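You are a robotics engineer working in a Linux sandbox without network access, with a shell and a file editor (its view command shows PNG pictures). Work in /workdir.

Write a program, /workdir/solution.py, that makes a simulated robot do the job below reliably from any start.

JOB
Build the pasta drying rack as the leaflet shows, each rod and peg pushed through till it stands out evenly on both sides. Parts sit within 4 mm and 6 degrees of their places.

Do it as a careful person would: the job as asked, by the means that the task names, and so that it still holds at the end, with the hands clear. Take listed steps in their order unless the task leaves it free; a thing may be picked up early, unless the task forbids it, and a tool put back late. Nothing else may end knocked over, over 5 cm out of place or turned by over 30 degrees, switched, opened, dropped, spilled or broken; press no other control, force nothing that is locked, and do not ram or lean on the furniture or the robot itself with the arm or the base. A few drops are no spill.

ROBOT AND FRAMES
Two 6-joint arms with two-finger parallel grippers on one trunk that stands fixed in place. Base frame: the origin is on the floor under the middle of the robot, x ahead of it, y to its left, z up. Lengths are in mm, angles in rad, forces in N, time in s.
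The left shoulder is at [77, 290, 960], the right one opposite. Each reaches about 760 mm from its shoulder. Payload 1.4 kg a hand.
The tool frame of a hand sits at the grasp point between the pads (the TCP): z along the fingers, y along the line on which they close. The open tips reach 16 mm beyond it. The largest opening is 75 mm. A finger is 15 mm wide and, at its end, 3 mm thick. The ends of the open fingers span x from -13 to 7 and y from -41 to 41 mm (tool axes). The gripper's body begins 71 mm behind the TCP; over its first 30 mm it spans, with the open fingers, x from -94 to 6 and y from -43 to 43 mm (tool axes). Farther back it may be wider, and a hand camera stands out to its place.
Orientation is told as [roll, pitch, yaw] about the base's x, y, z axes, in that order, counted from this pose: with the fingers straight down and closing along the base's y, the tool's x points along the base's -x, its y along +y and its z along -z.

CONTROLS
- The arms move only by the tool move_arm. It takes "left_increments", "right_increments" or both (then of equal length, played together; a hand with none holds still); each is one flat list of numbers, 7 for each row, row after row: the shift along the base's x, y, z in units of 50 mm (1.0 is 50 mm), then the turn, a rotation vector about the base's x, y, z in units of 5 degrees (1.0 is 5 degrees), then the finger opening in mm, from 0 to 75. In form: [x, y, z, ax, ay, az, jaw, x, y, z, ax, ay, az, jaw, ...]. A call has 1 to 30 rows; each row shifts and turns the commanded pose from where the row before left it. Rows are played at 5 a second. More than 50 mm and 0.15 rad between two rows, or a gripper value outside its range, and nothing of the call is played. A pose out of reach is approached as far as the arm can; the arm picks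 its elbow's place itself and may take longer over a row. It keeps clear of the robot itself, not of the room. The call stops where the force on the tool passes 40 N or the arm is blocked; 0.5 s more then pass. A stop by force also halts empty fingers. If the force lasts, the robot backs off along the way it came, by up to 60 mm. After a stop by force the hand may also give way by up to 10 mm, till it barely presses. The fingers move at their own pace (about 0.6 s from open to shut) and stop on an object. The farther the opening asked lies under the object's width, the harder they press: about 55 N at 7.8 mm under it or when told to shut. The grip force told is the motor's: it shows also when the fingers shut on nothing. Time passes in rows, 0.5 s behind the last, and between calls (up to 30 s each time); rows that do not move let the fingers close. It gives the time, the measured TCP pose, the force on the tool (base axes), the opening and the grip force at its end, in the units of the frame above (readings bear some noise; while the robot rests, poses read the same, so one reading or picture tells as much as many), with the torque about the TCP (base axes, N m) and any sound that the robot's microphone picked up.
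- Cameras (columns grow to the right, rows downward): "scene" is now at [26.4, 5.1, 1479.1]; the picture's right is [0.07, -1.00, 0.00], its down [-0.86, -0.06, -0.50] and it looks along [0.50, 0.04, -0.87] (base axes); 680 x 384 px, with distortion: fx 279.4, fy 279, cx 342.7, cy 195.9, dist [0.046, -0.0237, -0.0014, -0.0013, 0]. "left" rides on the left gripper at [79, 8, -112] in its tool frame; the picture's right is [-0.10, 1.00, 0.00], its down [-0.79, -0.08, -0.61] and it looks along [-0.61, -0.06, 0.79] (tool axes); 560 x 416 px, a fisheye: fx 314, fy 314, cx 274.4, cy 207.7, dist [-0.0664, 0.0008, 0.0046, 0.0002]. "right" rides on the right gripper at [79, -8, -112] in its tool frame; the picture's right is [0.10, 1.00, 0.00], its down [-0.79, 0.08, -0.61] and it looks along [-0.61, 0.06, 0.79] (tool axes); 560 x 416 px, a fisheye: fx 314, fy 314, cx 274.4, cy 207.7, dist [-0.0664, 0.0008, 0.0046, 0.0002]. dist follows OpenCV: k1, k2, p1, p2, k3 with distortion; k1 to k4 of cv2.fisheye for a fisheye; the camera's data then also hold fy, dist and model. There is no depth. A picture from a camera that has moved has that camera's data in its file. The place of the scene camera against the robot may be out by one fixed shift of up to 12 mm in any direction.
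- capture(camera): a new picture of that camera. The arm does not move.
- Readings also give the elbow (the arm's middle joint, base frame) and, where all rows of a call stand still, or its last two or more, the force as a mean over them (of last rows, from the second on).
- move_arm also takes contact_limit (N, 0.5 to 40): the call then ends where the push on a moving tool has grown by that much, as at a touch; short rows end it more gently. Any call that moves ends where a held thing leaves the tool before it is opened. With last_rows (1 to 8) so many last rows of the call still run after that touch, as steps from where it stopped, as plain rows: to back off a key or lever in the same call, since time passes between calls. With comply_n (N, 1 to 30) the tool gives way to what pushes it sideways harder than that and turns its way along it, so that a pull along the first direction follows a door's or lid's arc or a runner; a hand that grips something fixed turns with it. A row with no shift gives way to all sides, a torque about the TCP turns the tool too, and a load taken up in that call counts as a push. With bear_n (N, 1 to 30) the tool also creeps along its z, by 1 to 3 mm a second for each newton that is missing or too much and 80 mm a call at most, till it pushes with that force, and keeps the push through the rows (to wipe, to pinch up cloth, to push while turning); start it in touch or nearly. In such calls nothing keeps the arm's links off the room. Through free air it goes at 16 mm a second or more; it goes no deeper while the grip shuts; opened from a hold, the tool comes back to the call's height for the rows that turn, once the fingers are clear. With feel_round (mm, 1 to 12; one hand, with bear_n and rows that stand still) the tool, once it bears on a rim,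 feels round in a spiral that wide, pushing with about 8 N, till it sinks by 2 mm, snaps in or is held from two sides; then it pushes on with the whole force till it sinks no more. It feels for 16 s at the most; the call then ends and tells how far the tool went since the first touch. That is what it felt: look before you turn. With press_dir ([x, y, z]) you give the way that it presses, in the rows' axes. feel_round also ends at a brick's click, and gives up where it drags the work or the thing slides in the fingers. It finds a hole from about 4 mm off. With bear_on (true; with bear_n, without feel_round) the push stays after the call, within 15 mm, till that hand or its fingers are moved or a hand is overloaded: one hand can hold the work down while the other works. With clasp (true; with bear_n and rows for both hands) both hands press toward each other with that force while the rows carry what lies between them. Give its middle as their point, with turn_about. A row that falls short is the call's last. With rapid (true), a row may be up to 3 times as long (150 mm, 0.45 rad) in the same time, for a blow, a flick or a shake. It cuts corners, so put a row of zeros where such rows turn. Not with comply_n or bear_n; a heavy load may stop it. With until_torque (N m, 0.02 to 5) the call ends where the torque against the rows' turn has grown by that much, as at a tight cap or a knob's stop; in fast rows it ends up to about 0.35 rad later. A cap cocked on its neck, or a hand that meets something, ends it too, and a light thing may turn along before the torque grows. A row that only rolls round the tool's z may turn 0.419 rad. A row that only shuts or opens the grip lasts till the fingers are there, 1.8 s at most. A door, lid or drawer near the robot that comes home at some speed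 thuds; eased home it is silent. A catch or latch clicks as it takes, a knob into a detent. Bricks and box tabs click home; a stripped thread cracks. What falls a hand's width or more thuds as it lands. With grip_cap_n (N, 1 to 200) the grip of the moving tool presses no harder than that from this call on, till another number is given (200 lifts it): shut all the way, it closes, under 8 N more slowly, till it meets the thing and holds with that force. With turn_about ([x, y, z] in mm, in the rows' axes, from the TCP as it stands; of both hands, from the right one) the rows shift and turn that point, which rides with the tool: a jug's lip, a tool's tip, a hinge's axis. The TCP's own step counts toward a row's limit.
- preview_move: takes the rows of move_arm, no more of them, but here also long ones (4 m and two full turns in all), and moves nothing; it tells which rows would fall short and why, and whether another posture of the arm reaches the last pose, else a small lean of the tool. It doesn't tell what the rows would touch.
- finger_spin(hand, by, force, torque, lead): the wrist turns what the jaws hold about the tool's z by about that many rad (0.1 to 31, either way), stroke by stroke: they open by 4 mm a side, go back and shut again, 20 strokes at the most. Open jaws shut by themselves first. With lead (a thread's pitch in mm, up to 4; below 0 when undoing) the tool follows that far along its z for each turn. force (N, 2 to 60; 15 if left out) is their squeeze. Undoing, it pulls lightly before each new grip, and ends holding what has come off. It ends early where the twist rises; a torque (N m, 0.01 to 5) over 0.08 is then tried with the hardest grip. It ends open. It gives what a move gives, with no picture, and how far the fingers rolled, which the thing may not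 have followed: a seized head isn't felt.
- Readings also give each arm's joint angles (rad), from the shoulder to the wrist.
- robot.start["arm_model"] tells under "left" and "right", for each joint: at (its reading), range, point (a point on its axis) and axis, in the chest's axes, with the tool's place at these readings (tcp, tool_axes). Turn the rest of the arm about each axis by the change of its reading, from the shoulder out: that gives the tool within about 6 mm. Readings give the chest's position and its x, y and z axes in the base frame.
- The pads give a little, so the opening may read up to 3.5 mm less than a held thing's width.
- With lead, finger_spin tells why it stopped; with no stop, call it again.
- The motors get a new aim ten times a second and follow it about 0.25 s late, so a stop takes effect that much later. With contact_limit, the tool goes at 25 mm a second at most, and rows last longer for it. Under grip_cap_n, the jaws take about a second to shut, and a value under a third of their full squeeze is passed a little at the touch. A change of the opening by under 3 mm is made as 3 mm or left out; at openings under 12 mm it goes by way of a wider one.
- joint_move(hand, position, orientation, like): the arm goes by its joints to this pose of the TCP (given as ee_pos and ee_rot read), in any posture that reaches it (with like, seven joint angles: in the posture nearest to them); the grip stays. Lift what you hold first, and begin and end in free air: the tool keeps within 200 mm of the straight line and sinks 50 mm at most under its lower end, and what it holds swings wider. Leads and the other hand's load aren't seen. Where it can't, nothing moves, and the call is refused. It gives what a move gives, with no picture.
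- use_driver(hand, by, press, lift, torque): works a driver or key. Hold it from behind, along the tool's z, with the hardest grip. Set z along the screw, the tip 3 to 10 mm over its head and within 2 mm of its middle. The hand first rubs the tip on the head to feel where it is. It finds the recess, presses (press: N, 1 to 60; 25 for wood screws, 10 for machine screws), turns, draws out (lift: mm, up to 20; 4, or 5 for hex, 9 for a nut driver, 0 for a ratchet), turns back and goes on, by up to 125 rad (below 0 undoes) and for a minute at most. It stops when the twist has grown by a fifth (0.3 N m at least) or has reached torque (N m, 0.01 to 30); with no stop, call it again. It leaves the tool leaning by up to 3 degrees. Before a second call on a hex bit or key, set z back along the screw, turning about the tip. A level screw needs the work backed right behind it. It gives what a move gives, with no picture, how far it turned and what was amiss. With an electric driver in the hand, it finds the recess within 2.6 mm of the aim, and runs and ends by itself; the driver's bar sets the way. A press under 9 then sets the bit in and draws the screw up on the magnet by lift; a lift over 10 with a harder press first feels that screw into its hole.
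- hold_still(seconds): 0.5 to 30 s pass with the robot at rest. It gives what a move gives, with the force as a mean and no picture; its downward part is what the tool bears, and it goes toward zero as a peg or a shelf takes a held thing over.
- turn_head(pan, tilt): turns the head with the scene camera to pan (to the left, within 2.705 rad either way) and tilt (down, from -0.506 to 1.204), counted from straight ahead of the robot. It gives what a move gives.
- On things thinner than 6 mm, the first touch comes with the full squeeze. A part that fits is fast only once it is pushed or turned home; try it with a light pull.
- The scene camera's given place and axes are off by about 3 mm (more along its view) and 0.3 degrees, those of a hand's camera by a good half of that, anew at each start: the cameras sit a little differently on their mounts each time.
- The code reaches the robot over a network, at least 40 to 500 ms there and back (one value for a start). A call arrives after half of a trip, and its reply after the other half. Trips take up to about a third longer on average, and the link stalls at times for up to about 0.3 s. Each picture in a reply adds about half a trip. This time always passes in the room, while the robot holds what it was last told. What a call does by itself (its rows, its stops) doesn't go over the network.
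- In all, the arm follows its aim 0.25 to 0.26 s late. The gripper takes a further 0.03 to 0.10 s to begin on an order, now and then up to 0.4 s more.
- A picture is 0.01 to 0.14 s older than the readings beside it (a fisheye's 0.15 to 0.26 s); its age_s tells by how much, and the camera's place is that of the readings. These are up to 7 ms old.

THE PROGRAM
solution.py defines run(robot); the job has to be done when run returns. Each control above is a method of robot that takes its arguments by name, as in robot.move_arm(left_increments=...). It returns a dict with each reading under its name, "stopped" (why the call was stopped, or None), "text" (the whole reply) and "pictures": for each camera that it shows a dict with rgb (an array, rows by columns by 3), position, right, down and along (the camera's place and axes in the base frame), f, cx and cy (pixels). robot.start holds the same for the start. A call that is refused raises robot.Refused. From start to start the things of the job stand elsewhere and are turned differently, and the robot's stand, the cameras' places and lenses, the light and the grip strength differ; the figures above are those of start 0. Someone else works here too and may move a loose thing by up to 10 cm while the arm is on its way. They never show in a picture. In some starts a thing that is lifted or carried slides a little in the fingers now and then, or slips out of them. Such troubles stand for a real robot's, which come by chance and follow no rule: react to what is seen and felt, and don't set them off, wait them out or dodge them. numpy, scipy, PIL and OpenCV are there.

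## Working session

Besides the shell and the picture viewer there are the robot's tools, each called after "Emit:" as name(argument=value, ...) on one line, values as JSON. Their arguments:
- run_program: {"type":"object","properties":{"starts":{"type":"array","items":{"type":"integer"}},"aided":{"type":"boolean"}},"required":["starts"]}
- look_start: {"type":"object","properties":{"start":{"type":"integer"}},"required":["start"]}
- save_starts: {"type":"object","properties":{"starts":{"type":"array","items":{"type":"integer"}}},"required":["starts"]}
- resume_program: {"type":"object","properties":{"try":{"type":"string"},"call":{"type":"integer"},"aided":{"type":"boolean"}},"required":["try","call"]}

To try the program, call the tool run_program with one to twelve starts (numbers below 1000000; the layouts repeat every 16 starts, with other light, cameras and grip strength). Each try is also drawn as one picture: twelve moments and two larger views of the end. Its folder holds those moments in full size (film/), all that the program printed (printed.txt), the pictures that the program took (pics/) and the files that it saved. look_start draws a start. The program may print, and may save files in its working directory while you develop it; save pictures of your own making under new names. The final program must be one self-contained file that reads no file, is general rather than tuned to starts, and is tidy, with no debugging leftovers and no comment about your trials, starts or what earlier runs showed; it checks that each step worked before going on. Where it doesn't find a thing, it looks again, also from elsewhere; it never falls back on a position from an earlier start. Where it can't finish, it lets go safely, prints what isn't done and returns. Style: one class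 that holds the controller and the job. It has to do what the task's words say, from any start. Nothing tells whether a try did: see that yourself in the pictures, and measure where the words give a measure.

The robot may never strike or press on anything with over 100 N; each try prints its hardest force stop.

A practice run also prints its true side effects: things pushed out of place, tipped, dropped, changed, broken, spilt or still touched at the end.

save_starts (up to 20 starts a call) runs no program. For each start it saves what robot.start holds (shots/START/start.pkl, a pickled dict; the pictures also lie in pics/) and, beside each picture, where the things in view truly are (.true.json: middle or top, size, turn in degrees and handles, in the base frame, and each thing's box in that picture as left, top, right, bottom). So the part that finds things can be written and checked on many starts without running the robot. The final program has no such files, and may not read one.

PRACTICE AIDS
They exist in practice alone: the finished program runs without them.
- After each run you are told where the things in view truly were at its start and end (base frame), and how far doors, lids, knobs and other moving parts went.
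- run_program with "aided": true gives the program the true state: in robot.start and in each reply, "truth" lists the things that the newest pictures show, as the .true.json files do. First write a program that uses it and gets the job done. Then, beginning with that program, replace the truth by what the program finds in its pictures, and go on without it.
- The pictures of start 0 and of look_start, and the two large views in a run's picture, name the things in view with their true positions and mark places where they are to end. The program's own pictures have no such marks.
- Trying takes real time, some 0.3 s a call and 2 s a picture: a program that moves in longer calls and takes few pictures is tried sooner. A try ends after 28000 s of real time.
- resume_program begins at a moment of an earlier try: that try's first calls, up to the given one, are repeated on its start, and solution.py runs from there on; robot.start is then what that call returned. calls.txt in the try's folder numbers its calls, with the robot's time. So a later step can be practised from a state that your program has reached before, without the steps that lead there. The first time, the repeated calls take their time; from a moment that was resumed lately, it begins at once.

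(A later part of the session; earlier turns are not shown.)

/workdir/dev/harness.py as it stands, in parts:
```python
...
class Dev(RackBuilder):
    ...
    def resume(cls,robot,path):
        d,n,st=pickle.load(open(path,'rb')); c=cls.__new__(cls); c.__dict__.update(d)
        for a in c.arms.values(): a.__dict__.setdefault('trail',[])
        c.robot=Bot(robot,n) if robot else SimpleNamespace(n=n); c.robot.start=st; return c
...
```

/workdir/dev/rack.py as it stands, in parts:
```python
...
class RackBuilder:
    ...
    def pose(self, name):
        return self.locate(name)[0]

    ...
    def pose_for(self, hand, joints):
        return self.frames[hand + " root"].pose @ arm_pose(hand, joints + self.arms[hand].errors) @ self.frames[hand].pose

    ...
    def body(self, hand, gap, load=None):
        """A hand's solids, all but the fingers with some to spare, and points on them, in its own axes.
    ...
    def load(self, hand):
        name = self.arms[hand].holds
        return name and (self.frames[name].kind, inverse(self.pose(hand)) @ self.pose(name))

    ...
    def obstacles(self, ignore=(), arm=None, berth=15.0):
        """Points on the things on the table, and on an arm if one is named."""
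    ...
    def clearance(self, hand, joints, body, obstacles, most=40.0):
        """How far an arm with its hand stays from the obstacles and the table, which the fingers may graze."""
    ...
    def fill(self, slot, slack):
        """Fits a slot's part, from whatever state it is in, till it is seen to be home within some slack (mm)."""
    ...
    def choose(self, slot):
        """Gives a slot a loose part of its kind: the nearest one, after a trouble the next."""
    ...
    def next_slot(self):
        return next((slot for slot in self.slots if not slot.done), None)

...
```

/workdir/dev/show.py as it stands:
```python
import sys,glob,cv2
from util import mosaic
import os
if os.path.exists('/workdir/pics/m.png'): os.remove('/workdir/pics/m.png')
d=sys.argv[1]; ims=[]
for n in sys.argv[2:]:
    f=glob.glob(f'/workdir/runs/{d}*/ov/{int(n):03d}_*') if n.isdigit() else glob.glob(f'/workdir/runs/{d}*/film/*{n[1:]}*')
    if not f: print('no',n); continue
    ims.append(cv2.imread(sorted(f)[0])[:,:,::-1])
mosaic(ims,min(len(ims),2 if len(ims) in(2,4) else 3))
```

Emit:
run_program(starts=[55,58,59,60])

```text
start 55: the program ran to its end; ended at 1555 s after 782 calls; force stops 0; side effects: none; picture: runs/036_start55/film.png
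truly, at the start (base frame, mm): rack base middle [507.0, -36.0, 751.0], turned 77.0 degrees; top beam middle [448.0, 150.0, 754.0], turned -98.0 degrees; upright middle [388.0, 225.0, 751.0], turned 2.0 degrees; locking peg middle [603.0, -208.0, 761.0], turned -127.0 degrees; upright middle [448.0, 381.0, 751.0], turned 36.0 degrees; locking peg middle [635.0, -233.0, 761.0], turned -127.0 degrees; drying rod middle [329.0, -322.0, 762.0], turned -77.0 degrees; drying rod middle [366.0, -314.0, 762.0], turned -77.0 degrees; drying rod middle [403.0, -305.0, 762.0], turned -77.0 degrees; drying rod middle [440.0, -297.0, 762.0], turned -77.0 degrees; drying rod middle [477.0, -288.0, 762.0], turned -77.0 degrees; rod rest middle [403.0, -305.0, 751.0], turned -77.0 degrees; peg rest middle [619.0, -221.0, 750.0], turned -127.0 degrees
truly, at the end (base frame, mm): rack base middle [521.0, -10.0, 751.0], turned 78.0 degrees; top beam middle [522.0, -10.0, 946.0], turned -102.0 degrees; upright middle [631.0, -33.0, 864.0], turned -102.0 degrees; locking peg middle [631.0, -32.0, 966.0], turned -102.0 degrees; upright middle [412.0, 12.0, 864.0], turned -102.0 degrees; locking peg middle [412.0, 11.0, 966.0], turned -101.0 degrees; drying rod middle [596.0, -25.0, 945.0], turned -102.0 degrees; drying rod middle [558.0, -19.0, 945.0], turned -102.0 degrees; drying rod middle [521.0, -9.0, 945.0], turned -102.0 degrees; drying rod middle [485.0, -1.0, 945.0], turned -102.0 degrees; drying rod middle [447.0, 5.0, 945.0], turned -101.0 degrees; rod rest middle [403.0, -305.0, 751.0], turned -77.0 degrees
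Trouble: the rod 4 cannot be seen in the expected place.
Trouble: the rod 4 cannot be seen in the expected place.
The rack is built.
real 1113 s

start 58: the program ran to its end; ended at 1746 s after 685 calls; force stops 0; side effects: none; picture: runs/036_start58/film.png
truly, at the start (base frame, mm): rack base middle [550.0, -123.0, 751.0], turned 86.0 degrees; top beam middle [542.0, 11.0, 754.0], turned -86.0 degrees; upright middle [513.0, 102.0, 751.0], turned 14.0 degrees; locking peg middle [622.0, -337.0, 761.0], turned -94.0 degrees; upright middle [562.0, 245.0, 751.0], turned -7.0 degrees; locking peg middle [662.0, -340.0, 761.0], turned -94.0 degrees; drying rod middle [401.0, -367.0, 762.0], turned -90.0 degrees; drying rod middle [439.0, -367.0, 762.0], turned -90.0 degrees; drying rod middle [477.0, -367.0, 762.0], turned -90.0 degrees; drying rod middle [515.0, -366.0, 762.0], turned -90.0 degrees; drying rod middle [553.0, -366.0, 762.0], turned -90.0 degrees; rod rest middle [477.0, -367.0, 751.0], turned -90.0 degrees
truly, at the end (base frame, mm): rack base middle [550.0, -123.0, 751.0], turned 86.0 degrees; top beam middle [550.0, -123.0, 946.0], turned -94.0 degrees; upright middle [662.0, -131.0, 864.0], turned -94.0 degrees; locking peg middle [662.0, -131.0, 966.0], turned -94.0 degrees; upright middle [439.0, -115.0, 864.0], turned -94.0 degrees; locking peg middle [439.0, -116.0, 966.0], turned 86.0 degrees; drying rod middle [626.0, -128.0, 945.0], turned -95.0 degrees; drying rod middle [588.0, -127.0, 945.0], turned -94.0 degrees; drying rod middle [551.0, -124.0, 945.0], turned -94.0 degrees; drying rod middle [512.0, -121.0, 945.0], turned -94.0 degrees; drying rod middle [474.0, -117.0, 945.0], turned -94.0 degrees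; rod rest middle [478.0, -367.0, 751.0], turned -89.0 degrees
Trouble: cannot see how far the peg 1 has gone in.
Trouble: the peg 1 cannot be seen in the expected place.
Trouble: no free way for the right hand.
The rack is built.
real 1069 s

start 59: the program ran to its end; ended at 1328 s after 540 calls; force stops 0; side effects: none; picture: runs/036_start59/film.png
truly, at the start (base frame, mm): rack base middle [518.0, 61.0, 751.0], turned -86.0 degrees; top beam middle [554.0, 258.0, 754.0], turned -91.0 degrees; upright middle [565.0, 324.0, 751.0], turned 1.0 degrees; locking peg middle [610.0, -112.0, 761.0], turned -89.0 degrees; upright middle [642.0, 428.0, 751.0], turned 24.0 degrees; locking peg middle [650.0, -112.0, 761.0], turned -89.0 degrees; drying rod middle [357.0, -168.0, 762.0], turned -94.0 degrees; drying rod middle [395.0, -171.0, 762.0], turned -94.0 degrees; drying rod middle [433.0, -173.0, 762.0], turned -94.0 degrees; drying rod middle [471.0, -176.0, 762.0], turned -94.0 degrees; drying rod middle [509.0, -179.0, 762.0], turned -94.0 degrees; rod rest middle [433.0, -173.0, 751.0], turned -94.0 degrees
truly, at the end (base frame, mm): rack base middle [546.0, 48.0, 751.0], turned -79.0 degrees; top beam middle [546.0, 48.0, 946.0], turned -80.0 degrees; upright middle [656.0, 69.0, 864.0], turned -79.0 degrees; locking peg middle [713.0, -66.0, 745.0], turned -80.0 degrees; upright middle [435.0, 28.0, 864.0], turned -79.0 degrees; locking peg middle [656.0, 68.0, 966.0], turned -81.0 degrees; drying rod middle [357.0, -168.0, 762.0], turned -94.0 degrees; drying rod middle [395.0, -171.0, 762.0], turned -94.0 degrees; drying rod middle [432.0, -178.0, 762.0], turned -95.0 degrees; drying rod middle [471.0, -176.0,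 762.0], turned -94.0 degrees; drying rod middle [509.0, -179.0, 762.0], turned -94.0 degrees; rod rest middle [433.0, -173.0, 751.0], turned -94.0 degrees
Trouble: no free way for the right hand.
Trouble: the upright 1 cannot be seen in the expected place.
Trouble: the upright 1 cannot be seen in the expected place.
Trouble: the peg 0 cannot be seen in the expected place.
Trouble: the peg 0 cannot be taken in the expected place.
Trouble: the peg 0 cannot be felt in the expected place.
Trouble: the peg 1 cannot be taken in the expected place.
Trouble: the peg 0 cannot be seen in the expected place.
Trouble: the peg 1 cannot be taken in the expected place.
Trouble: the peg 1 cannot be taken in the expected place.
Trouble: the peg 1 cannot be taken in the expected place.
Trouble: the peg 1 cannot be taken in the expected place.
Trouble: the peg 1 cannot be taken in the expected place.
Trouble: the peg 1 cannot be taken in the expected place.
Trouble: the peg 1 cannot be taken in the expected place.
Trouble: the peg 1 cannot be taken in the expected place.
Trouble: the peg 1 cannot be taken in the expected place.
Trouble: the peg 1 cannot be taken in the expected place.
Giving up.
Not done, or not confirmed: the peg at -112 mm along the base, the rod at 76 mm along the base, the rod at 38 mm along the base, the rod at 0 mm along the base, the rod at -38 mm along the base, the r
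real 834 s

start 60: the program ran to its end; ended at 1144 s after 609 calls; force stops 0; side effects: none; picture: runs/036_start60/film.png
truly, at the start (base frame, mm): rack base middle [444.0, -52.0, 751.0], turned 108.0 degrees; top beam middle [424.0, 123.0, 754.0], turned -93.0 degrees; upright middle [488.0, 208.0, 751.0], turned -7.0 degrees; locking peg middle [546.0, -302.0, 761.0], turned -66.0 degrees; upright middle [413.0, 321.0, 751.0], turned 19.0 degrees; locking peg middle [582.0, -286.0, 761.0], turned -66.0 degrees; drying rod middle [312.0, -333.0, 762.0], turned -105.0 degrees; drying rod middle [349.0, -343.0, 762.0], turned -105.0 degrees; drying rod middle [386.0, -353.0, 762.0], turned -105.0 degrees; drying rod middle [422.0, -362.0, 762.0], turned -105.0 degrees; drying rod middle [459.0, -372.0, 762.0], turned -105.0 degrees; rod rest middle [386.0, -353.0, 751.0], turned -105.0 degrees
truly, at the end (base frame, mm): rack base middle [444.0, -52.0, 751.0], turned 108.0 degrees; top beam middle [444.0, -51.0, 946.0], turned -72.0 degrees; upright middle [337.0, -85.0, 864.0], turned -73.0 degrees; locking peg middle [551.0, -18.0, 966.0], turned 107.0 degrees; upright middle [551.0, -18.0, 864.0], turned -72.0 degrees; locking peg middle [336.0, -85.0, 966.0], turned 107.0 degrees; drying rod middle [516.0, -29.0, 945.0], turned -73.0 degrees; drying rod middle [481.0, -40.0, 945.0], turned -72.0 degrees; drying rod middle [443.0, -51.0, 945.0], turned -72.0 degrees; drying rod middle [408.0, -64.0, 945.0], turned -72.0 degrees; drying rod middle [371.0, -75.0, 945.0], turned -72.0 degrees; rod rest middle [385.0, -352.0, 751.0], turned -105.0 degrees; peg rest middle [566.0, -294.0, 750.0], turned -66.0 degrees
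Trouble: the upright 1 cannot be seen in the expected place.
The rack is built.
real 800 s
```

```bash
cd /workdir; for s in 55 58 59 60; do echo == $s; grep -n "DONE\|Trouble\|TEXT\|STOPPED" runs/036_start$s/log.txt | cut -c1-170 | head -30; done
```

```text
== 55
29:[77] DONE upright 0 t=168 real=99
52:[131] DONE upright 1 t=258 real=166
77:[175] DONE beam t=344 real=228
171:[313] DONE peg 0 t=600 real=392
212:[377] DONE peg 1 t=740 real=476
239:[424] DONE rod 0 t=832 real=544
273:[471] DONE rod 2 t=923 real=610
318:[542] DONE rod 3 t=1068 real=714
331:Trouble: the rod 4 cannot be seen in the expected place.
342:Trouble: the rod 4 cannot be seen in the expected place.
464:[707] DONE rod 4 t=1414 real=1007
496:[754] DONE rod 1 t=1497 real=1073
503:[756] DONE peg 0 t=1497 real=1077
513:[761] DONE peg 1 t=1510 real=1083
519:[763] DONE rod 0 t=1510 real=1086
526:[769] DONE rod 2 t=1526 real=1095
531:[771] DONE rod 3 t=1526 real=1097
539:[775] DONE rod 4 t=1535 real=1104
547:[779] DONE rod 1 t=1539 real=1109
== 58
31:[76] DONE upright 1 t=197 real=112
52:[125] DONE upright 0 t=329 real=191
76:[170] DONE beam t=436 real=255
112:[239] DONE peg 0 t=598 real=345
134:[275] TEXT heard: thud
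149:Trouble: cannot see how far the peg 1 has gone in.
164:Trouble: the peg 1 cannot be seen in the expected place.
177:Trouble: no free way for the right hand.
225:[401] DONE peg 1 t=1073 real=645
257:[453] DONE rod 4 t=1197 real=724
289:[501] DONE rod 3 t=1314 real=795
328:[556] DONE rod 0 t=1442 real=880
354:[605] DONE rod 1 t=1550 real=949
384:[656] DONE rod 2 t=1666 real=1020
393:[664] DONE peg 0 t=1695 real=1036
400:[668] DONE peg 1 t=1706 real=1043
405:[670] DONE rod 4 t=1706 real=1045
410:[672] DONE rod 3 t=1706 real=1048
417:[676] DONE rod 0 t=1718 real=1055
423:[678] DONE rod 1 t=1718 real=1058
431:[682] DONE rod 2 t=1729 real=1065
== 59
36:[90] DONE upright 0 t=171 real=115
56:[135] DONE upright 1 t=271 real=178
58:Trouble: no free way for the right hand.
77:Trouble: the upright 1 cannot be seen in the expected place.
92:Trouble: the upright 1 cannot be seen in the expected place.
132:[260] DONE beam t=621 real=416
163:[312] TEXT heard: thud
167:Trouble: the peg 0 cannot be seen in the expected place.
175:Trouble: the peg 0 cannot be taken in the expected place.
188:Trouble: the peg 0 cannot be felt in the expected place.
196:Trouble: the peg 1 cannot be taken in the expected place.
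208:Trouble: the peg 0 cannot be seen in the expected place.
215:Trouble: the peg 1 cannot be taken in the expected place.
263:[469] DONE peg 0 t=1116 real=715
265:Trouble: the peg 1 cannot be taken in the expected place.
272:Trouble: the peg 1 cannot be taken in the expected place.
279:Trouble: the peg 1 cannot be taken in the expected place.
286:Trouble: the peg 1 cannot be taken in the expected place.
293:Trouble: the peg 1 cannot be taken in the expected place.
300:Trouble: the peg 1 cannot be taken in the expected place.
307:Trouble: the peg 1 cannot be taken in the expected place.
314:Trouble: the peg 1 cannot be taken in the expected place.
321:Trouble: the peg 1 cannot be taken in the expected place.
== 60
24:[56] DONE upright 0 t=123 real=72
27:Trouble: the upright 1 cannot be seen in the expected place.
48:[109] DONE upright 1 t=248 real=145
74:[155] DONE beam t=337 real=207
139:[251] DONE peg 0 t=512 real=317
187:[321] DONE peg 1 t=652 real=406
216:[375] DONE rod 1 t=742 real=475
247:[427] DONE rod 4 t=838 real=558
274:[478] DONE rod 2 t=928 real=626
303:[531] DONE rod 3 t=1016 real=702
335:[588] DONE rod 0 t=1112 real=773
342:[592] DONE peg 0 t=1118 real=779
347:[594] DONE peg 1 t=1118 real=781
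355:[598] DONE rod 1 t=1126 real=787
362:[600] DONE rod 4 t=1126 real=789
369:[602] DONE rod 2 t=1126 real=792
375:[604] DONE rod 3 t=1126 real=794
381:[606] DONE rod 0 t=1126 real=796
```

View /workdir/runs/036_start59/film.png

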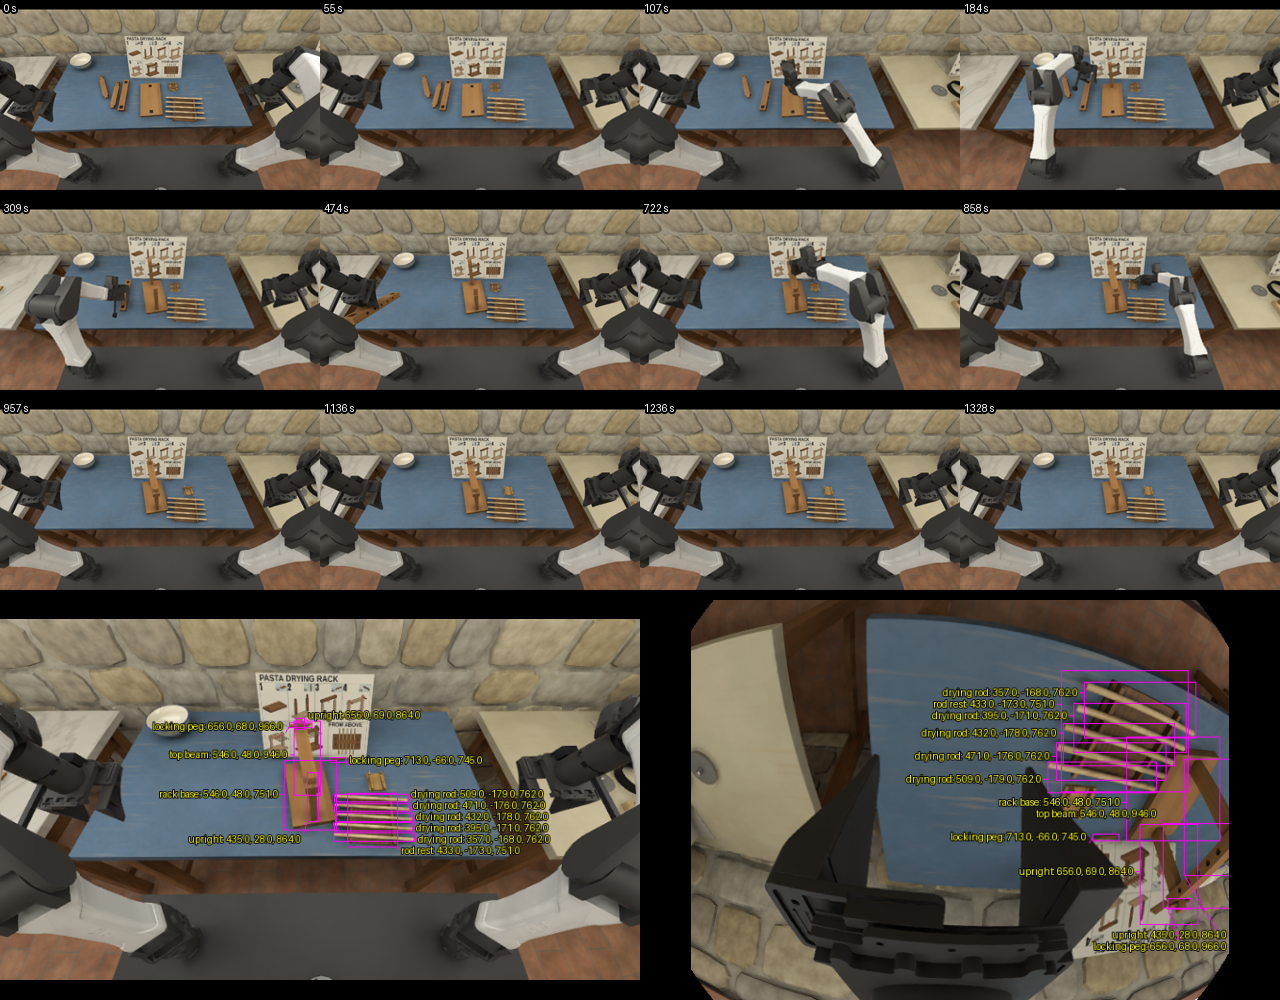

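```bash
cd /workdir; sed -n 48,215p runs/036_start59/log.txt | cut -c1-165
```

```text
[128] tip upright 1 [  0.34   0.64 -10.9 ] [-0.04  0.02 -0.11] [0.21 0.31 0.31]
[131] tip upright 1 [  0.03   0.24 -19.57] [0.04 0.06 0.1 ] [0.19 0.22 0.29]
[131] drive -4.0 0.0 0.4346576834145992
[131] tip upright 1 [  0.03   0.24 -19.57] [0.04 0.06 0.1 ] [0.19 0.22 0.29]
[133] tip upright 1 [  0.03   0.24 -19.57] [0.04 0.06 0.1 ] [0.19 0.22 0.29]
[134] inspect upright 1 [] [  0.98 899.17   0.  ]
[135] inspect upright 1 [] [  0.93 634.12   0.  ]
[135] tip upright 1 [ -0.14   0.14 -19.83] [-0.3  -0.04  0.38] [0.19 0.28 0.33]
[135] DONE upright 1 t=271 real=178
[135] tip beam [  47.59  189.21 -245.41] [  48.19  205.65 -245.29] [ 0.2   0.02 -4.21] [2.28 0.62 2.33] [0.98 0.37 0.34]
Trouble: no free way for the right hand.
[140] tip beam [ -48.19 -205.65 -245.29] [ -47.59 -189.21 -245.41] [-0.2  -0.02 -4.21] [0.98 0.37 0.34] [2.28 0.62 2.33]
[143] see left bae:0.18/505 bem:0.95/871 up0:0.36/363
[146] see left bae:0.21/474 bem:0.93/954 up0:0.42/436
[146] grasp beam 25 [ 2.09 -2.28 -0.45]
[147] grasp beam 0 [-1.12  0.43 -0.68]
[148] closed beam 39.7
[156] see right bem:0.94/908 up0:0.69/283
[156] sight ['beam', 'upright 0'] [] [0.97 2.2  0.53]
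[158] see right bae:0.44/62 bem:0.87/770 up0:0.43/633
[158] sight ['beam', 'upright 0'] ['upright 0'] [0.94 2.12 0.47]
[160] see right bae:0.11/463 bem:0.95/668 up0:0.35/728
[160] sight ['beam', 'upright 0'] ['upright 0'] [0.93 2.11 0.46]
[163] see right bem:0.93/817 up1:0.35/634
[163] sight ['beam', 'upright 1'] ['upright 1'] [2.07 2.6  0.97]
[165] see right bem:0.91/935 up0:0.33/187 up1:0.33/546
[165] sight ['beam', 'upright 1'] ['upright 1'] [2.06 2.58 0.94]
[167] see right bae:0.17/326 bem:0.92/1057 up0:0.40/590 up1:0.30/402
[167] sight ['beam', 'upright 1'] ['upright 1'] [2.06 2.57 0.87]
Trouble: the upright 1 cannot be seen in the expected place.
[167] tip beam [ 7.54 -3.12 30.28] [ 7.61  1.72 27.88] [ 1.19 -0.63 -1.23] [0.95 2.12 0.55] [2.06 2.57 0.87]
[169] see right bae:0.98/450 bem:0.45/190 up0:0.75/532 up1:0.93/902
[171] tip beam [ 4.91 -6.74 29.64] [ 5.06 -0.58 24.2 ] [ 1.26 -1.41 -1.56] [3.71 2.58 0.82] [2.45 2.75 0.98]
[176] sight ['beam', 'upright 0'] [] [0.65 1.4  0.36]
[178] see right bae:0.20/192 bem:0.96/635 up0:0.36/919
[178] sight ['beam', 'upright 0'] ['upright 0'] [0.65 1.39 0.36]
[180] see right bae:0.14/173 bem:0.95/778 up0:0.48/777
[180] sight ['beam', 'upright 0'] ['upright 0'] [0.64 1.38 0.36]
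[183] see right bem:0.95/1049 up1:0.41/578
[183] sight ['beam', 'upright 1'] ['upright 1'] [2.43 2.66 0.95]
[185] see right bem:0.92/974 up0:0.38/342 up1:0.14/322
[185] sight ['beam', 'upright 1'] ['upright 1'] [2.43 2.65 0.94]
[187] see right bem:0.92/729 up1:0.01/510
[187] sight ['beam', 'upright 1'] ['upright 1'] [2.43 2.64 0.93]
Trouble: the upright 1 cannot be seen in the expected place.
[187] tip beam [ 0.57 -3.97 31.23] [ 0.58 -1.74 30.05] [-0.31 -0.3  -0.57] [0.65 1.37 0.36] [2.43 2.64 0.93]
[189] see right bae:0.93/878 bem:0.99/584 up0:0.68/274 up1:0.76/1061
[199] spots beam 0 [np.float64(0.87)]
[202] hints []
[203] tip beam [ -29.68  489.68 -244.59] [  99.95  286.63 -250.94] [-1.69 -3.11 65.01] [4.59 8.05 4.27] [1.84 2.15 2.45]
[208] grasp beam 25 [ 1.83 -1.42 -0.68]
[209] grasp beam 0 [1.03 2.14 0.19]
[210] grasp beam 0 [0.63 0.04 1.38]
[211] closed beam 39.7
[216] see right bem:0.94/740 up0:0.92/444 up1:0.65/194
[219] grasp beam 25 [3.4  0.08 0.86]
[220] grasp beam 0 [ 0.24 -0.27  0.4 ]
[221] closed beam 27.5
[227] see right bem:0.68/825 up1:0.44/591
[231] sight ['beam', 'upright 0'] [] [0.29 0.4  0.29]
[233] sight ['beam', 'upright 1'] [] [0.24 0.62 0.53]
[235] see left bae:0.73/471 bem:0.96/784 up1:0.70/577
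[235] sight ['beam', 'upright 1'] [] [0.21 0.29 0.46]
[238] see right bem:0.72/814 up1:0.57/631
[238] tip beam [-0.06  0.28 -6.21] [0.04 0.64 0.54] [-0.6   1.73 -0.08] [0.39 0.27 0.29] [0.18 0.12 0.25]
[241] see right bem:0.75/825 up1:0.57/585
[241] tip beam [  0.14   0.01 -10.24] [  0.15   0.23 -11.86] [ 0.22 -0.41 -0.06] [0.91 0.33 0.36] [0.19 0.12 0.18]
[244] see right bem:0.80/826 up1:0.60/494
[244] tip beam [  1.02  -0.03 -20.13] [  1.06  -0.1  -24.07] [ 0.27 -1.01  0.02] [0.37 0.26 0.39] [0.18 0.12 0.22]
[244] drive 27.298897060617797 0.0 31.90456981106175
[246] see left bae:0.76/470 bem:0.96/777 up1:0.70/448
[247] tip beam [  1.39  -0.05 -31.13] [  1.4    1.34 -30.27] [ 0.3   0.22 -0.36] [3.62 0.84 0.92] [0.39 0.23 0.41]
[247] drive 13.952284905530878 3.223970925310768 23.296122448303223
[250] tip beam [  1.3    0.08 -49.43] [  1.31  -0.26 -50.97] [ 0.32 -0.39  0.09] [0.38 0.26 0.52] [0.12 0.1  0.15]
[250] drive 9.648061224151611 8.0 3.803402443718541
[253] tip beam [  1.37   0.02 -48.36] [  1.46  -0.24 -54.7 ] [ 0.51 -1.62  0.07] [0.36 0.25 0.43] [0.12 0.1  0.15]
[253] drive -4.0 3.9087388536968515 2.4709771757931662
[256] see right bem:0.58/814 up1:0.81/783
[256] tip beam [  1.45   0.05 -52.08] [  1.46  -0.6  -53.95] [-0.64 -0.48  0.16] [0.36 0.24 0.42] [0.12 0.1  0.16]
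[258] tip beam [  1.45   0.05 -52.08] [  1.46  -0.6  -53.95] [-0.64 -0.48  0.16] [0.36 0.24 0.42] [0.12 0.1  0.16]
[259] see left bae:0.68/534 bem:0.91/778 up1:0.88/441
[259] inspect beam [] [  0.91 777.93   0.  ]
[260] inspect beam [] [  0.77 770.21   0.  ]
[260] tip beam [  1.42   1.45 -52.87] [  1.43   0.98 -54.34] [ 0.63 -0.38  0.12] [0.35 0.21 0.33] [0.16 0.13 0.2 ]
[260] DONE beam t=621 real=416
[260] tip peg 0 [ -69.32 -122.6  -201.01] [-2.08 -0.19 -9.77] [1.35 0.55 0.68]
[270] grasp peg 0 25 [-2.29 -2.79 -4.77]
[271] grasp peg 0 0 [0.81 2.92 0.79]
[272] grasp peg 0 0 [-0.47  0.98 -0.08]
[273] closed peg 0 8.5
[276] see right bae:1.00/602 bem:0.17/104 up0:0.98/510 up1:0.43/355 pe0:0.80/95
[279] see left bem:0.55/412 up0:0.89/762
[279] sight ['peg 0', 'upright 0'] [] [0.55 1.   0.53]
[281] sight ['peg 0', 'upright 0'] [] [0.51 0.96 0.5 ]
[283] slide peg 0 -4.666666666666668 [10.42 19.08] [0.37 6.52] False
[283] sight ['peg 0', 'upright 0'] [] [0.47 0.94 0.47]
[286] slide peg 0 -0.5833333333333333 [61.45 72.7 ] [5.24 7.08] False
[286] see right bae:0.99/543 up0:0.93/514 up1:0.63/187 pe0:0.80/98
[286] tip peg 0 [ 1.16 -5.86  0.71] [ 0.21 -0.68 -0.86] [0.36 0.86 0.49]
[289] slide peg 0 -1.1666666666666665 [67.03 83.87] [ 6.3  10.61] False
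[289] tip peg 0 [ 0.73  1.6  -0.1 ] [ 0.37  0.04 -0.37] [0.32 0.83 0.49]
[292] tip peg 0 [ 1.23  4.85 -1.18] [ 0.02  0.01 -1.33] [0.33 0.95 0.77]
[296] slide peg 0 -1.7499999999999996 [46.89 60.38] [-0.69  7.49] False
[296] tip peg 0 [ 0.71  4.82 -0.13] [ 0.81 -0.13 -0.7 ] [0.3  0.99 0.4 ]
[296] drive 32.0 0.0 41.176759424952465
[299] slide peg 0 -1.7499999999999996 [61.89 62.06] [0.56 7.34] False
[299] tip peg 0 [0.52 4.12 0.01] [ 1.14 -0.28  0.6 ] [0.29 1.02 0.39]
[302] tip peg 0 [ 0.55  3.61 -0.11] [1.13 0.08 0.89] [0.31 1.06 0.4 ]
[302] drive 32.0 0.0 42.39359643516342
[305] tip peg 0 [0.42 2.99 0.05] [ 1.45 -0.03  1.31] [0.3  1.06 0.39]
[308] see right bae:1.00/533 up0:0.95/509 pe0:0.68/86
[308] tip peg 0 [ 0.49  3.   -0.11] [2.48 0.26 2.07] [0.32 1.1  0.4 ]
[308] drive 32.0 0.0 43.00211161656561
[311] see right bae:0.99/533 up0:0.98/505 pe0:0.53/86
[311] tip peg 0 [0.24 2.44 0.16] [2.96 0.07 2.82] [0.33 1.12 0.4 ]
[312] TEXT heard: thud
[313] tip peg 0 [0.42 2.43 0.27] [ 5.46 -0.14 -1.48] [0.33 1.12 0.4 ]
[318] slide peg 0 17.5 [-189.26 -141.84] [-3.27 -0.99] False
[318] see right bem:0.99/429 pe0:0.18/213
Trouble: the peg 0 cannot be seen in the expected place.
[320] see left bae:0.99/463 bem:0.97/718 up0:0.89/642 pe0:0.13/82
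[323] see right bae:0.98/809 bem:0.98/508 pe0:0.35/116
[328] see right bae:0.97/734 bem:0.96/484 pe0:0.37/56
[332] hints [(np.float64(0.93), array([ 625., -114.])), (np.float64(0.62), array([ 490., -273.])), (np.float64(0.75), array([704., -69.])), (np.float64(0.73), array(
[335] spots peg 0 [np.float64(0.62)]
[337] see right bae:0.99/469 up0:0.97/602 pe1:0.59/212
[339] tip peg 0 [   7.87  -98.36 -211.05] [ 0.25 -0.    1.59] [5.87 0.66 5.15]
Trouble: the peg 0 cannot be taken in the expected place.
[340] hints [(np.float64(0.94), array([ 625., -114.])), (np.float64(0.61), array([ 490., -276.])), (np.float64(0.75), array([798.,  26.])), (np.float64(0.75), array(
[343] spots peg 0 [np.float64(0.63), np.float64(0.61)]
[345] see right bae:0.98/570 pe0:0.52/178
[346] tip peg 0 [ -32.78 -131.65 -212.56] [ -0.1   -0.01 -10.49] [5.4  1.07 4.78]
[349] see right bae:0.62/52 ro0:0.98/823 pe0:0.63/220
[352] see right pe0:0.53/255
[352] grasp peg 0 25 [ 1.38  6.15 -4.47]
[353] grasp peg 0 0 [  9.11  21.02 -12.82]
[354] grasp peg 0 0 [  9.81  20.94 -10.26]
[355] grasp peg 0 0 [11.2  17.4  -8.59]
[356] grasp peg 0 0 [10.1  16.96 -8.51]
[357] closed peg 0 0.0
Trouble: the peg 0 cannot be felt in the expected place.
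[364] hints [(np.float64(0.9), array([ 589., -213.])), (np.float64(0.62), array([ 490., -276.])), (np.float64(0.75), array([716., -69.])), (np.float64(0.75), array([
[368] spots peg 0 [np.float64(0.67), np.float64(0.18)]
[368] spots peg 1 [np.float64(0.65)]
[370] see right bae:1.00/477 up0:0.93/542 pe0:0.59/188
[372] spots peg 0 [np.float64(0.1)]
[372] spots peg 1 [np.float64(0.88)]
[376] tip peg 1 [  40.38  -98.02 -221.7 ] [-0.7  -0.06 -9.89] [3.96 1.4  2.36]
Trouble: the peg 1 cannot be taken in the expected place.
[377] hints [(np.float64(0.89), array([ 589., -213.])), (np.float64(0.61), array([ 490., -276.])), (np.float64(0.76), array([802.,  24.])), (np.float64(0.75), array(
[379] spots peg 0 [np.float64(0.65), np.float64(0.17)]
[379] spots peg 1 [np.float64(0.65)]
[381] see right bae:1.00/473 up0:0.94/542 pe0:0.64/180
[383] spots peg 0 [np.float64(0.1)]
[383] spots peg 1 [np.float64(0.87)]
[385] see right bae:0.98/497 up0:0.98/561 pe1:0.68/179
[387] tip peg 0 [ -78.74 -223.8  -212.51] [-1.63 -0.11 -7.28] [5.04 0.74 5.84]
[389] see right ro0:0.99/488 pe0:0.55/208
[392] slide peg 0 -4.666666666666668 [-134.16 -105.06] [-25.81   2.2 ] False
[392] see right ro0:0.97/590 pe0:0.41/252
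Trouble: the peg 0 cannot be seen in the expected place.
[395] hints [(np.float64(0.89), array([ 589., -213.])), (np.float64(0.62), array([ 490., -276.])), (np.float64(0.76), array([802.,  24.])), (np.float64(0.75), array(
[398] spots peg 0 [np.float64(0.67), np.float64(0.17)]
[398] spots peg 1 [np.float64(0.65)]
[402] spots peg 0 [np.float64(0.1)]
[402] spots peg 1 [np.float64(0.88)]
[405] tip peg 1 [  35.2   -98.42 -222.68] [-3.43 -0.19 -6.28] [3.73 1.2  2.22]
Trouble: the peg 1 cannot be taken in the expected place.
```

```bash
cd /workdir; sed -n 112,180p runs/036_start58/log.txt | cut -c1-165
```

```text
[239] DONE peg 0 t=598 real=345
[239] tip peg 1 [ 239.91 -161.94 -206.39] [ 0.25 -0.    0.22] [2.6  2.89 3.53]
[248] grasp peg 1 25 [ 0.78  1.96 -1.24]
[249] grasp peg 1 0 [ 0.05 -0.35 -0.11]
[250] closed peg 1 8.4
[256] see left bae:0.99/614 bem:0.91/625 up0:0.92/711 pe1:0.56/76
[256] sight ['peg 1', 'upright 0'] [] [0.28 0.44 0.49]
[258] see left bae:1.00/612 bem:0.93/627 up0:0.94/677 pe1:0.45/100
[259] tip peg 1 [ 0.64 -4.24  0.61] [0.46 0.26 0.61] [0.14 0.37 0.42]
[261] see left bae:0.99/611 bem:0.93/632 up0:0.91/675 pe1:0.67/103
[262] tip peg 1 [-0.71 -1.35  0.66] [-0.21  0.06  0.  ] [0.12 0.32 0.35]
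[264] slide peg 1 7.583333333333334 [15.15 24.08] [-10.05   4.3 ] False
[264] see left bae:0.99/618 bem:0.91/645 up0:0.92/674 pe1:0.62/102
[265] tip peg 1 [-0.21 -1.28  0.95] [0.51 0.05 0.03] [0.12 0.29 0.3 ]
[267] slide peg 1 2.333333333333333 [28.53 39.15] [-8.26  2.75] False
[267] see left bae:0.99/616 bem:0.83/658 up0:0.89/674 pe1:0.56/104
[268] tip peg 1 [-2.26 -1.11  0.48] [ 0.27  0.09 -0.61] [0.12 0.3  0.3 ]
[270] slide peg 1 2.916666666666668 [32.78 54.06] [-13.42   5.04] False
[271] tip peg 1 [-0.97 -1.33  0.69] [ 0.1  -0.17  0.11] [0.12 0.29 0.28]
[273] slide peg 1 7.583333333333334 [-12.1    9.09] [-14.04   6.76] True
[273] see left bae:0.99/616 bem:0.89/679 up0:0.93/671 pe1:0.48/69
[274] tip peg 1 [ 0.5   8.05 -1.21] [0.42 0.06 0.3 ] [0.11 0.74 0.3 ]
[275] TEXT heard: thud
[276] tip peg 1 [ 0.26  8.01 -0.55] [ 5.11 -0.01  2.02] [0.11 0.74 0.3 ]
[277] slide peg 1 17.5 [-32.08 -16.04] [-8.69 -3.92] False
[277] see left bae:0.99/616 bem:0.94/644 up0:0.95/687 pe1:0.32/116
[277] inspect peg 1 ['peg 1'] [  0.32 115.84  -4.94]
[278] slide peg 1 17.5 [-92.51 -51.62] [-13.82 -12.1 ] False
[278] see right bem:0.89/1049 pe0:0.74/55 pe1:0.00/92
[278] inspect peg 1 ['peg 1'] [  0.    92.41 -13.82]
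[281] see right pe1:0.09/61
[281] inspect peg 1 ['peg 1'] [ 0.09 61.32  0.  ]
[283] see left bae:1.00/577 bem:0.94/668 up0:0.94/648 pe1:0.31/104
[283] inspect peg 1 ['peg 1'] [  0.31 104.3    3.24]
[285] see right bem:0.97/747 up0:0.76/273 pe1:0.18/220
[285] inspect peg 1 ['peg 1'] [  0.18 219.84   6.9 ]
[287] inspect peg 1 [] [  0.75 121.46   4.24]
Trouble: cannot see how far the peg 1 has gone in.
[291] tip peg 1 [-0.53  4.08  0.58] [ 8.65 -0.2   5.62] [1.39 4.01 0.57]
[292] inspect peg 1 [] [0. 0. 0.]
[293] slide peg 1 -7.0 [-27.37 -25.66] [-3.33  0.  ] False
[293] inspect peg 1 [] [ 0.   27.35 -3.33]
[296] see right bae:0.99/493 bem:0.88/421 pe1:0.19/122
[296] inspect peg 1 ['peg 1'] [  0.19 121.94  10.86]
[298] slide peg 1 17.5 [-102.59  -62.84] [-9.35 -9.66] False
[298] see left bae:0.97/549 bem:0.95/608 up0:0.97/414 pe1:0.28/74
[298] inspect peg 1 ['peg 1'] [ 0.28 73.96 -9.09]
[300] slide peg 1 15.749999999999998 [-69.46 -33.24] [-9.35 -9.29] False
[300] see right bae:0.98/562 up0:0.89/473 pe1:0.23/93
[300] inspect peg 1 ['peg 1'] [ 0.23 92.68 -9.35]
[302] see left bae:0.97/740 bem:0.96/905 up0:0.93/578 pe1:0.22/146
[302] inspect peg 1 ['peg 1'] [  0.22 145.53   7.33]
Trouble: the peg 1 cannot be seen in the expected place.
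[304] see left bae:0.97/707 bem:0.90/456 up0:0.91/501 pe1:0.25/147
[306] slide peg 1 5.250000000000001 [-169.24 -152.5 ] [0.46 2.82] False
[306] see right bae:0.84/547 bem:0.97/711 up0:0.86/521 pe1:0.11/104
[308] see left bae:0.97/625 bem:0.97/634 up0:0.91/514 pe1:0.29/93
[310] slide peg 1 15.166666666666668 [-150.41 -101.89] [-9.5  -8.44] False
[310] see right bem:0.94/667 pe1:0.06/202
[314] hints [(np.float64(0.95), array([ 640., -336.])), (np.float64(0.88), array([865., -99.])), (np.float64(0.8), array([364., 177.])), (np.float64(0.7), array([ 86
[316] spots peg 0 [np.float64(0.13)]
[316] spots peg 1 [np.float64(0.64)]
[319] spots peg 0 [np.float64(0.04)]
[319] spots peg 1 [np.float64(0.78)]
[321] tip peg 1 [ -71.41  308.65 -222.42] [ -0.13   0.45 -64.26] [1.21 1.96 3.08]
Trouble: no free way for the right hand.
[322] tip peg 1 [ 134.46 -256.25 -222.01] [  0.13  -0.45 -64.26] [1.5  1.96 4.62]
[327] grasp peg 1 25 [ 0.61  0.72 -0.62]
[328] grasp peg 1 0 [-0.42 -0.14 -0.49]
```

```bash
cd /workdir/dev; sed -n 135,143p ../runs/036_start59/calls.txt; ls ../runs/036_start59/film; cat > t46.py <<'E'
"""replay planning from a done-checkpoint: prints routes"""
from harness import *
import sys
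c=Dev.resume(None,glob.glob(f'/workdir/runs/{sys.argv[1]}*/ck/{sys.argv[2]}.pkl')[0]); c.keep=False
for h in HANDS:
    a=c.arms[h]; body=c.body(h,a.gap)
    print(h,a.joints,c.pose(h)[:3,3],c.pose(h)[:3,2],a.gap,c.clearance(h,a.joints,body,c.obstacles()),c.clearance(h,a.joints,body,c.obstacles([],OTHER[h],15)))
route=c.route
def r(h,goal,berth,effort):
    L=route(h,goal,berth,effort); body=c.body(h,c.arms[h].gap,c.load(h)); ob=c.obstacles([c.arms[h].holds])
    print('route',h,berth,effort,c.pose_for(h,goal)[:3,3].round(),L and [(c.pose_for(h,j)[:3,3].round(),round(c.clearance(h,j,body,ob))) for j in L])
    if L: print('   min',[round(min(c.clearance(h,a+(b-a)*s,body,ob) for s in np.linspace(0,1,30))) for a,b in zip(L,L[1:])])
    return L
c.route=r
def follow(h,path,learn=0): c.arms[h].joints=np.array(path[-1]); print('  move',h,len(path))
c.follow=follow; c.set_jaw=lambda *a:print('  jaw',a)
def see(*a,**k): raise SystemExit('see')
c.see=see
slot=c.next_slot(); c.choose(slot); c.fill(slot,2)
E
export OMP_NUM_THREADS=1 OPENBLAS_NUM_THREADS=1; python t46.py 036_start59 done1 2>&1 | tail -20 | cut -c1-330; python show.py 036_start59 134 135 143 335 349 352
```

```text
135 271.4 s capture
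136 280.9 s move_arm
137 286.4 s move_arm
138 288.4 s move_arm
139 295.9 s move_arm
140 301.3 s move_arm
141 308.8 s move_arm
142 309.6 s move_arm
143 309.7 s capture
00_0s.png
01_55s.png
02_107s.png
03_184s.png
04_309s.png
05_474s.png
06_722s.png
07_858s.png
08_957s.png
09_1136s.png
10_1236s.png
11_1328s.png
  File "/workdir/dev/rack.py", line 1657, in present
    seat, hand = SEATS[slot.kind], self.bring(slot)
                                   ~~~~~~~~~~^^^^^^
  File "/workdir/dev/rack.py", line 1640, in bring
    self.pick(slot)
    ~~~~~~~~~^^^^^^
  File "/workdir/dev/rack.py", line 1632, in pick
    hand = self.take(name, max(plans, key=lambda plan: plan[0] + plan[1].rating)[1])
  File "/workdir/dev/rack.py", line 1405, in take
    self.park(OTHER[hold.hand])
    ~~~~~~~~~^^^^^^^^^^^^^^^^^^
  File "/workdir/dev/rack.py", line 1317, in park
    self.travel(hand, parking_pose(hand))
    ~~~~~~~~~~~^^^^^^^^^^^^^^^^^^^^^^^^^^
  File "/workdir/dev/rack.py", line 1302, in travel
    return self.travel(hand, pose, make_room=False)
           ~~~~~~~~~~~^^^^^^^^^^^^^^^^^^^^^^^^^^^^^
  File "/workdir/dev/rack.py", line 1304, in travel
    raise Trouble(f"no free way for the {hand} hand")
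rack.Trouble: no free way for the right hand
```

```bash
cd /workdir/dev; export OMP_NUM_THREADS=1 OPENBLAS_NUM_THREADS=1; python t46.py 036_start59 done1 2>/dev/null | cut -c1-330
```

```text
left [-0.22  0.79  1.21  0.98 -0.6   0.79] [501.02 134.62 865.91] [ 0.   -0.56 -0.83] 75.0 31.47418289110476 31.47418289110476
right [ 1.14  0.52  2.16 -0.66 -1.02  0.48] [373.88  57.9  880.78] [ 0.97  0.06 -0.22] 42.6 4.340193708523213 4.340193708523213
[135] tip beam [  47.59  189.21 -245.41] [  48.19  205.65 -245.29] [ 0.2   0.02 -4.21] [2.28 0.62 2.33] [0.98 0.37 0.34]
route right 15.0 0.5 [ 300. -480. 1020.] None
route left 15.0 2 [ 300.  480. 1020.] [(array([501., 135., 866.]), 31), (array([ 300.,  480., 1020.]), 40)]
   min [31]
  move left 24
route right 15.0 2 [ 300. -480. 1020.] None
```

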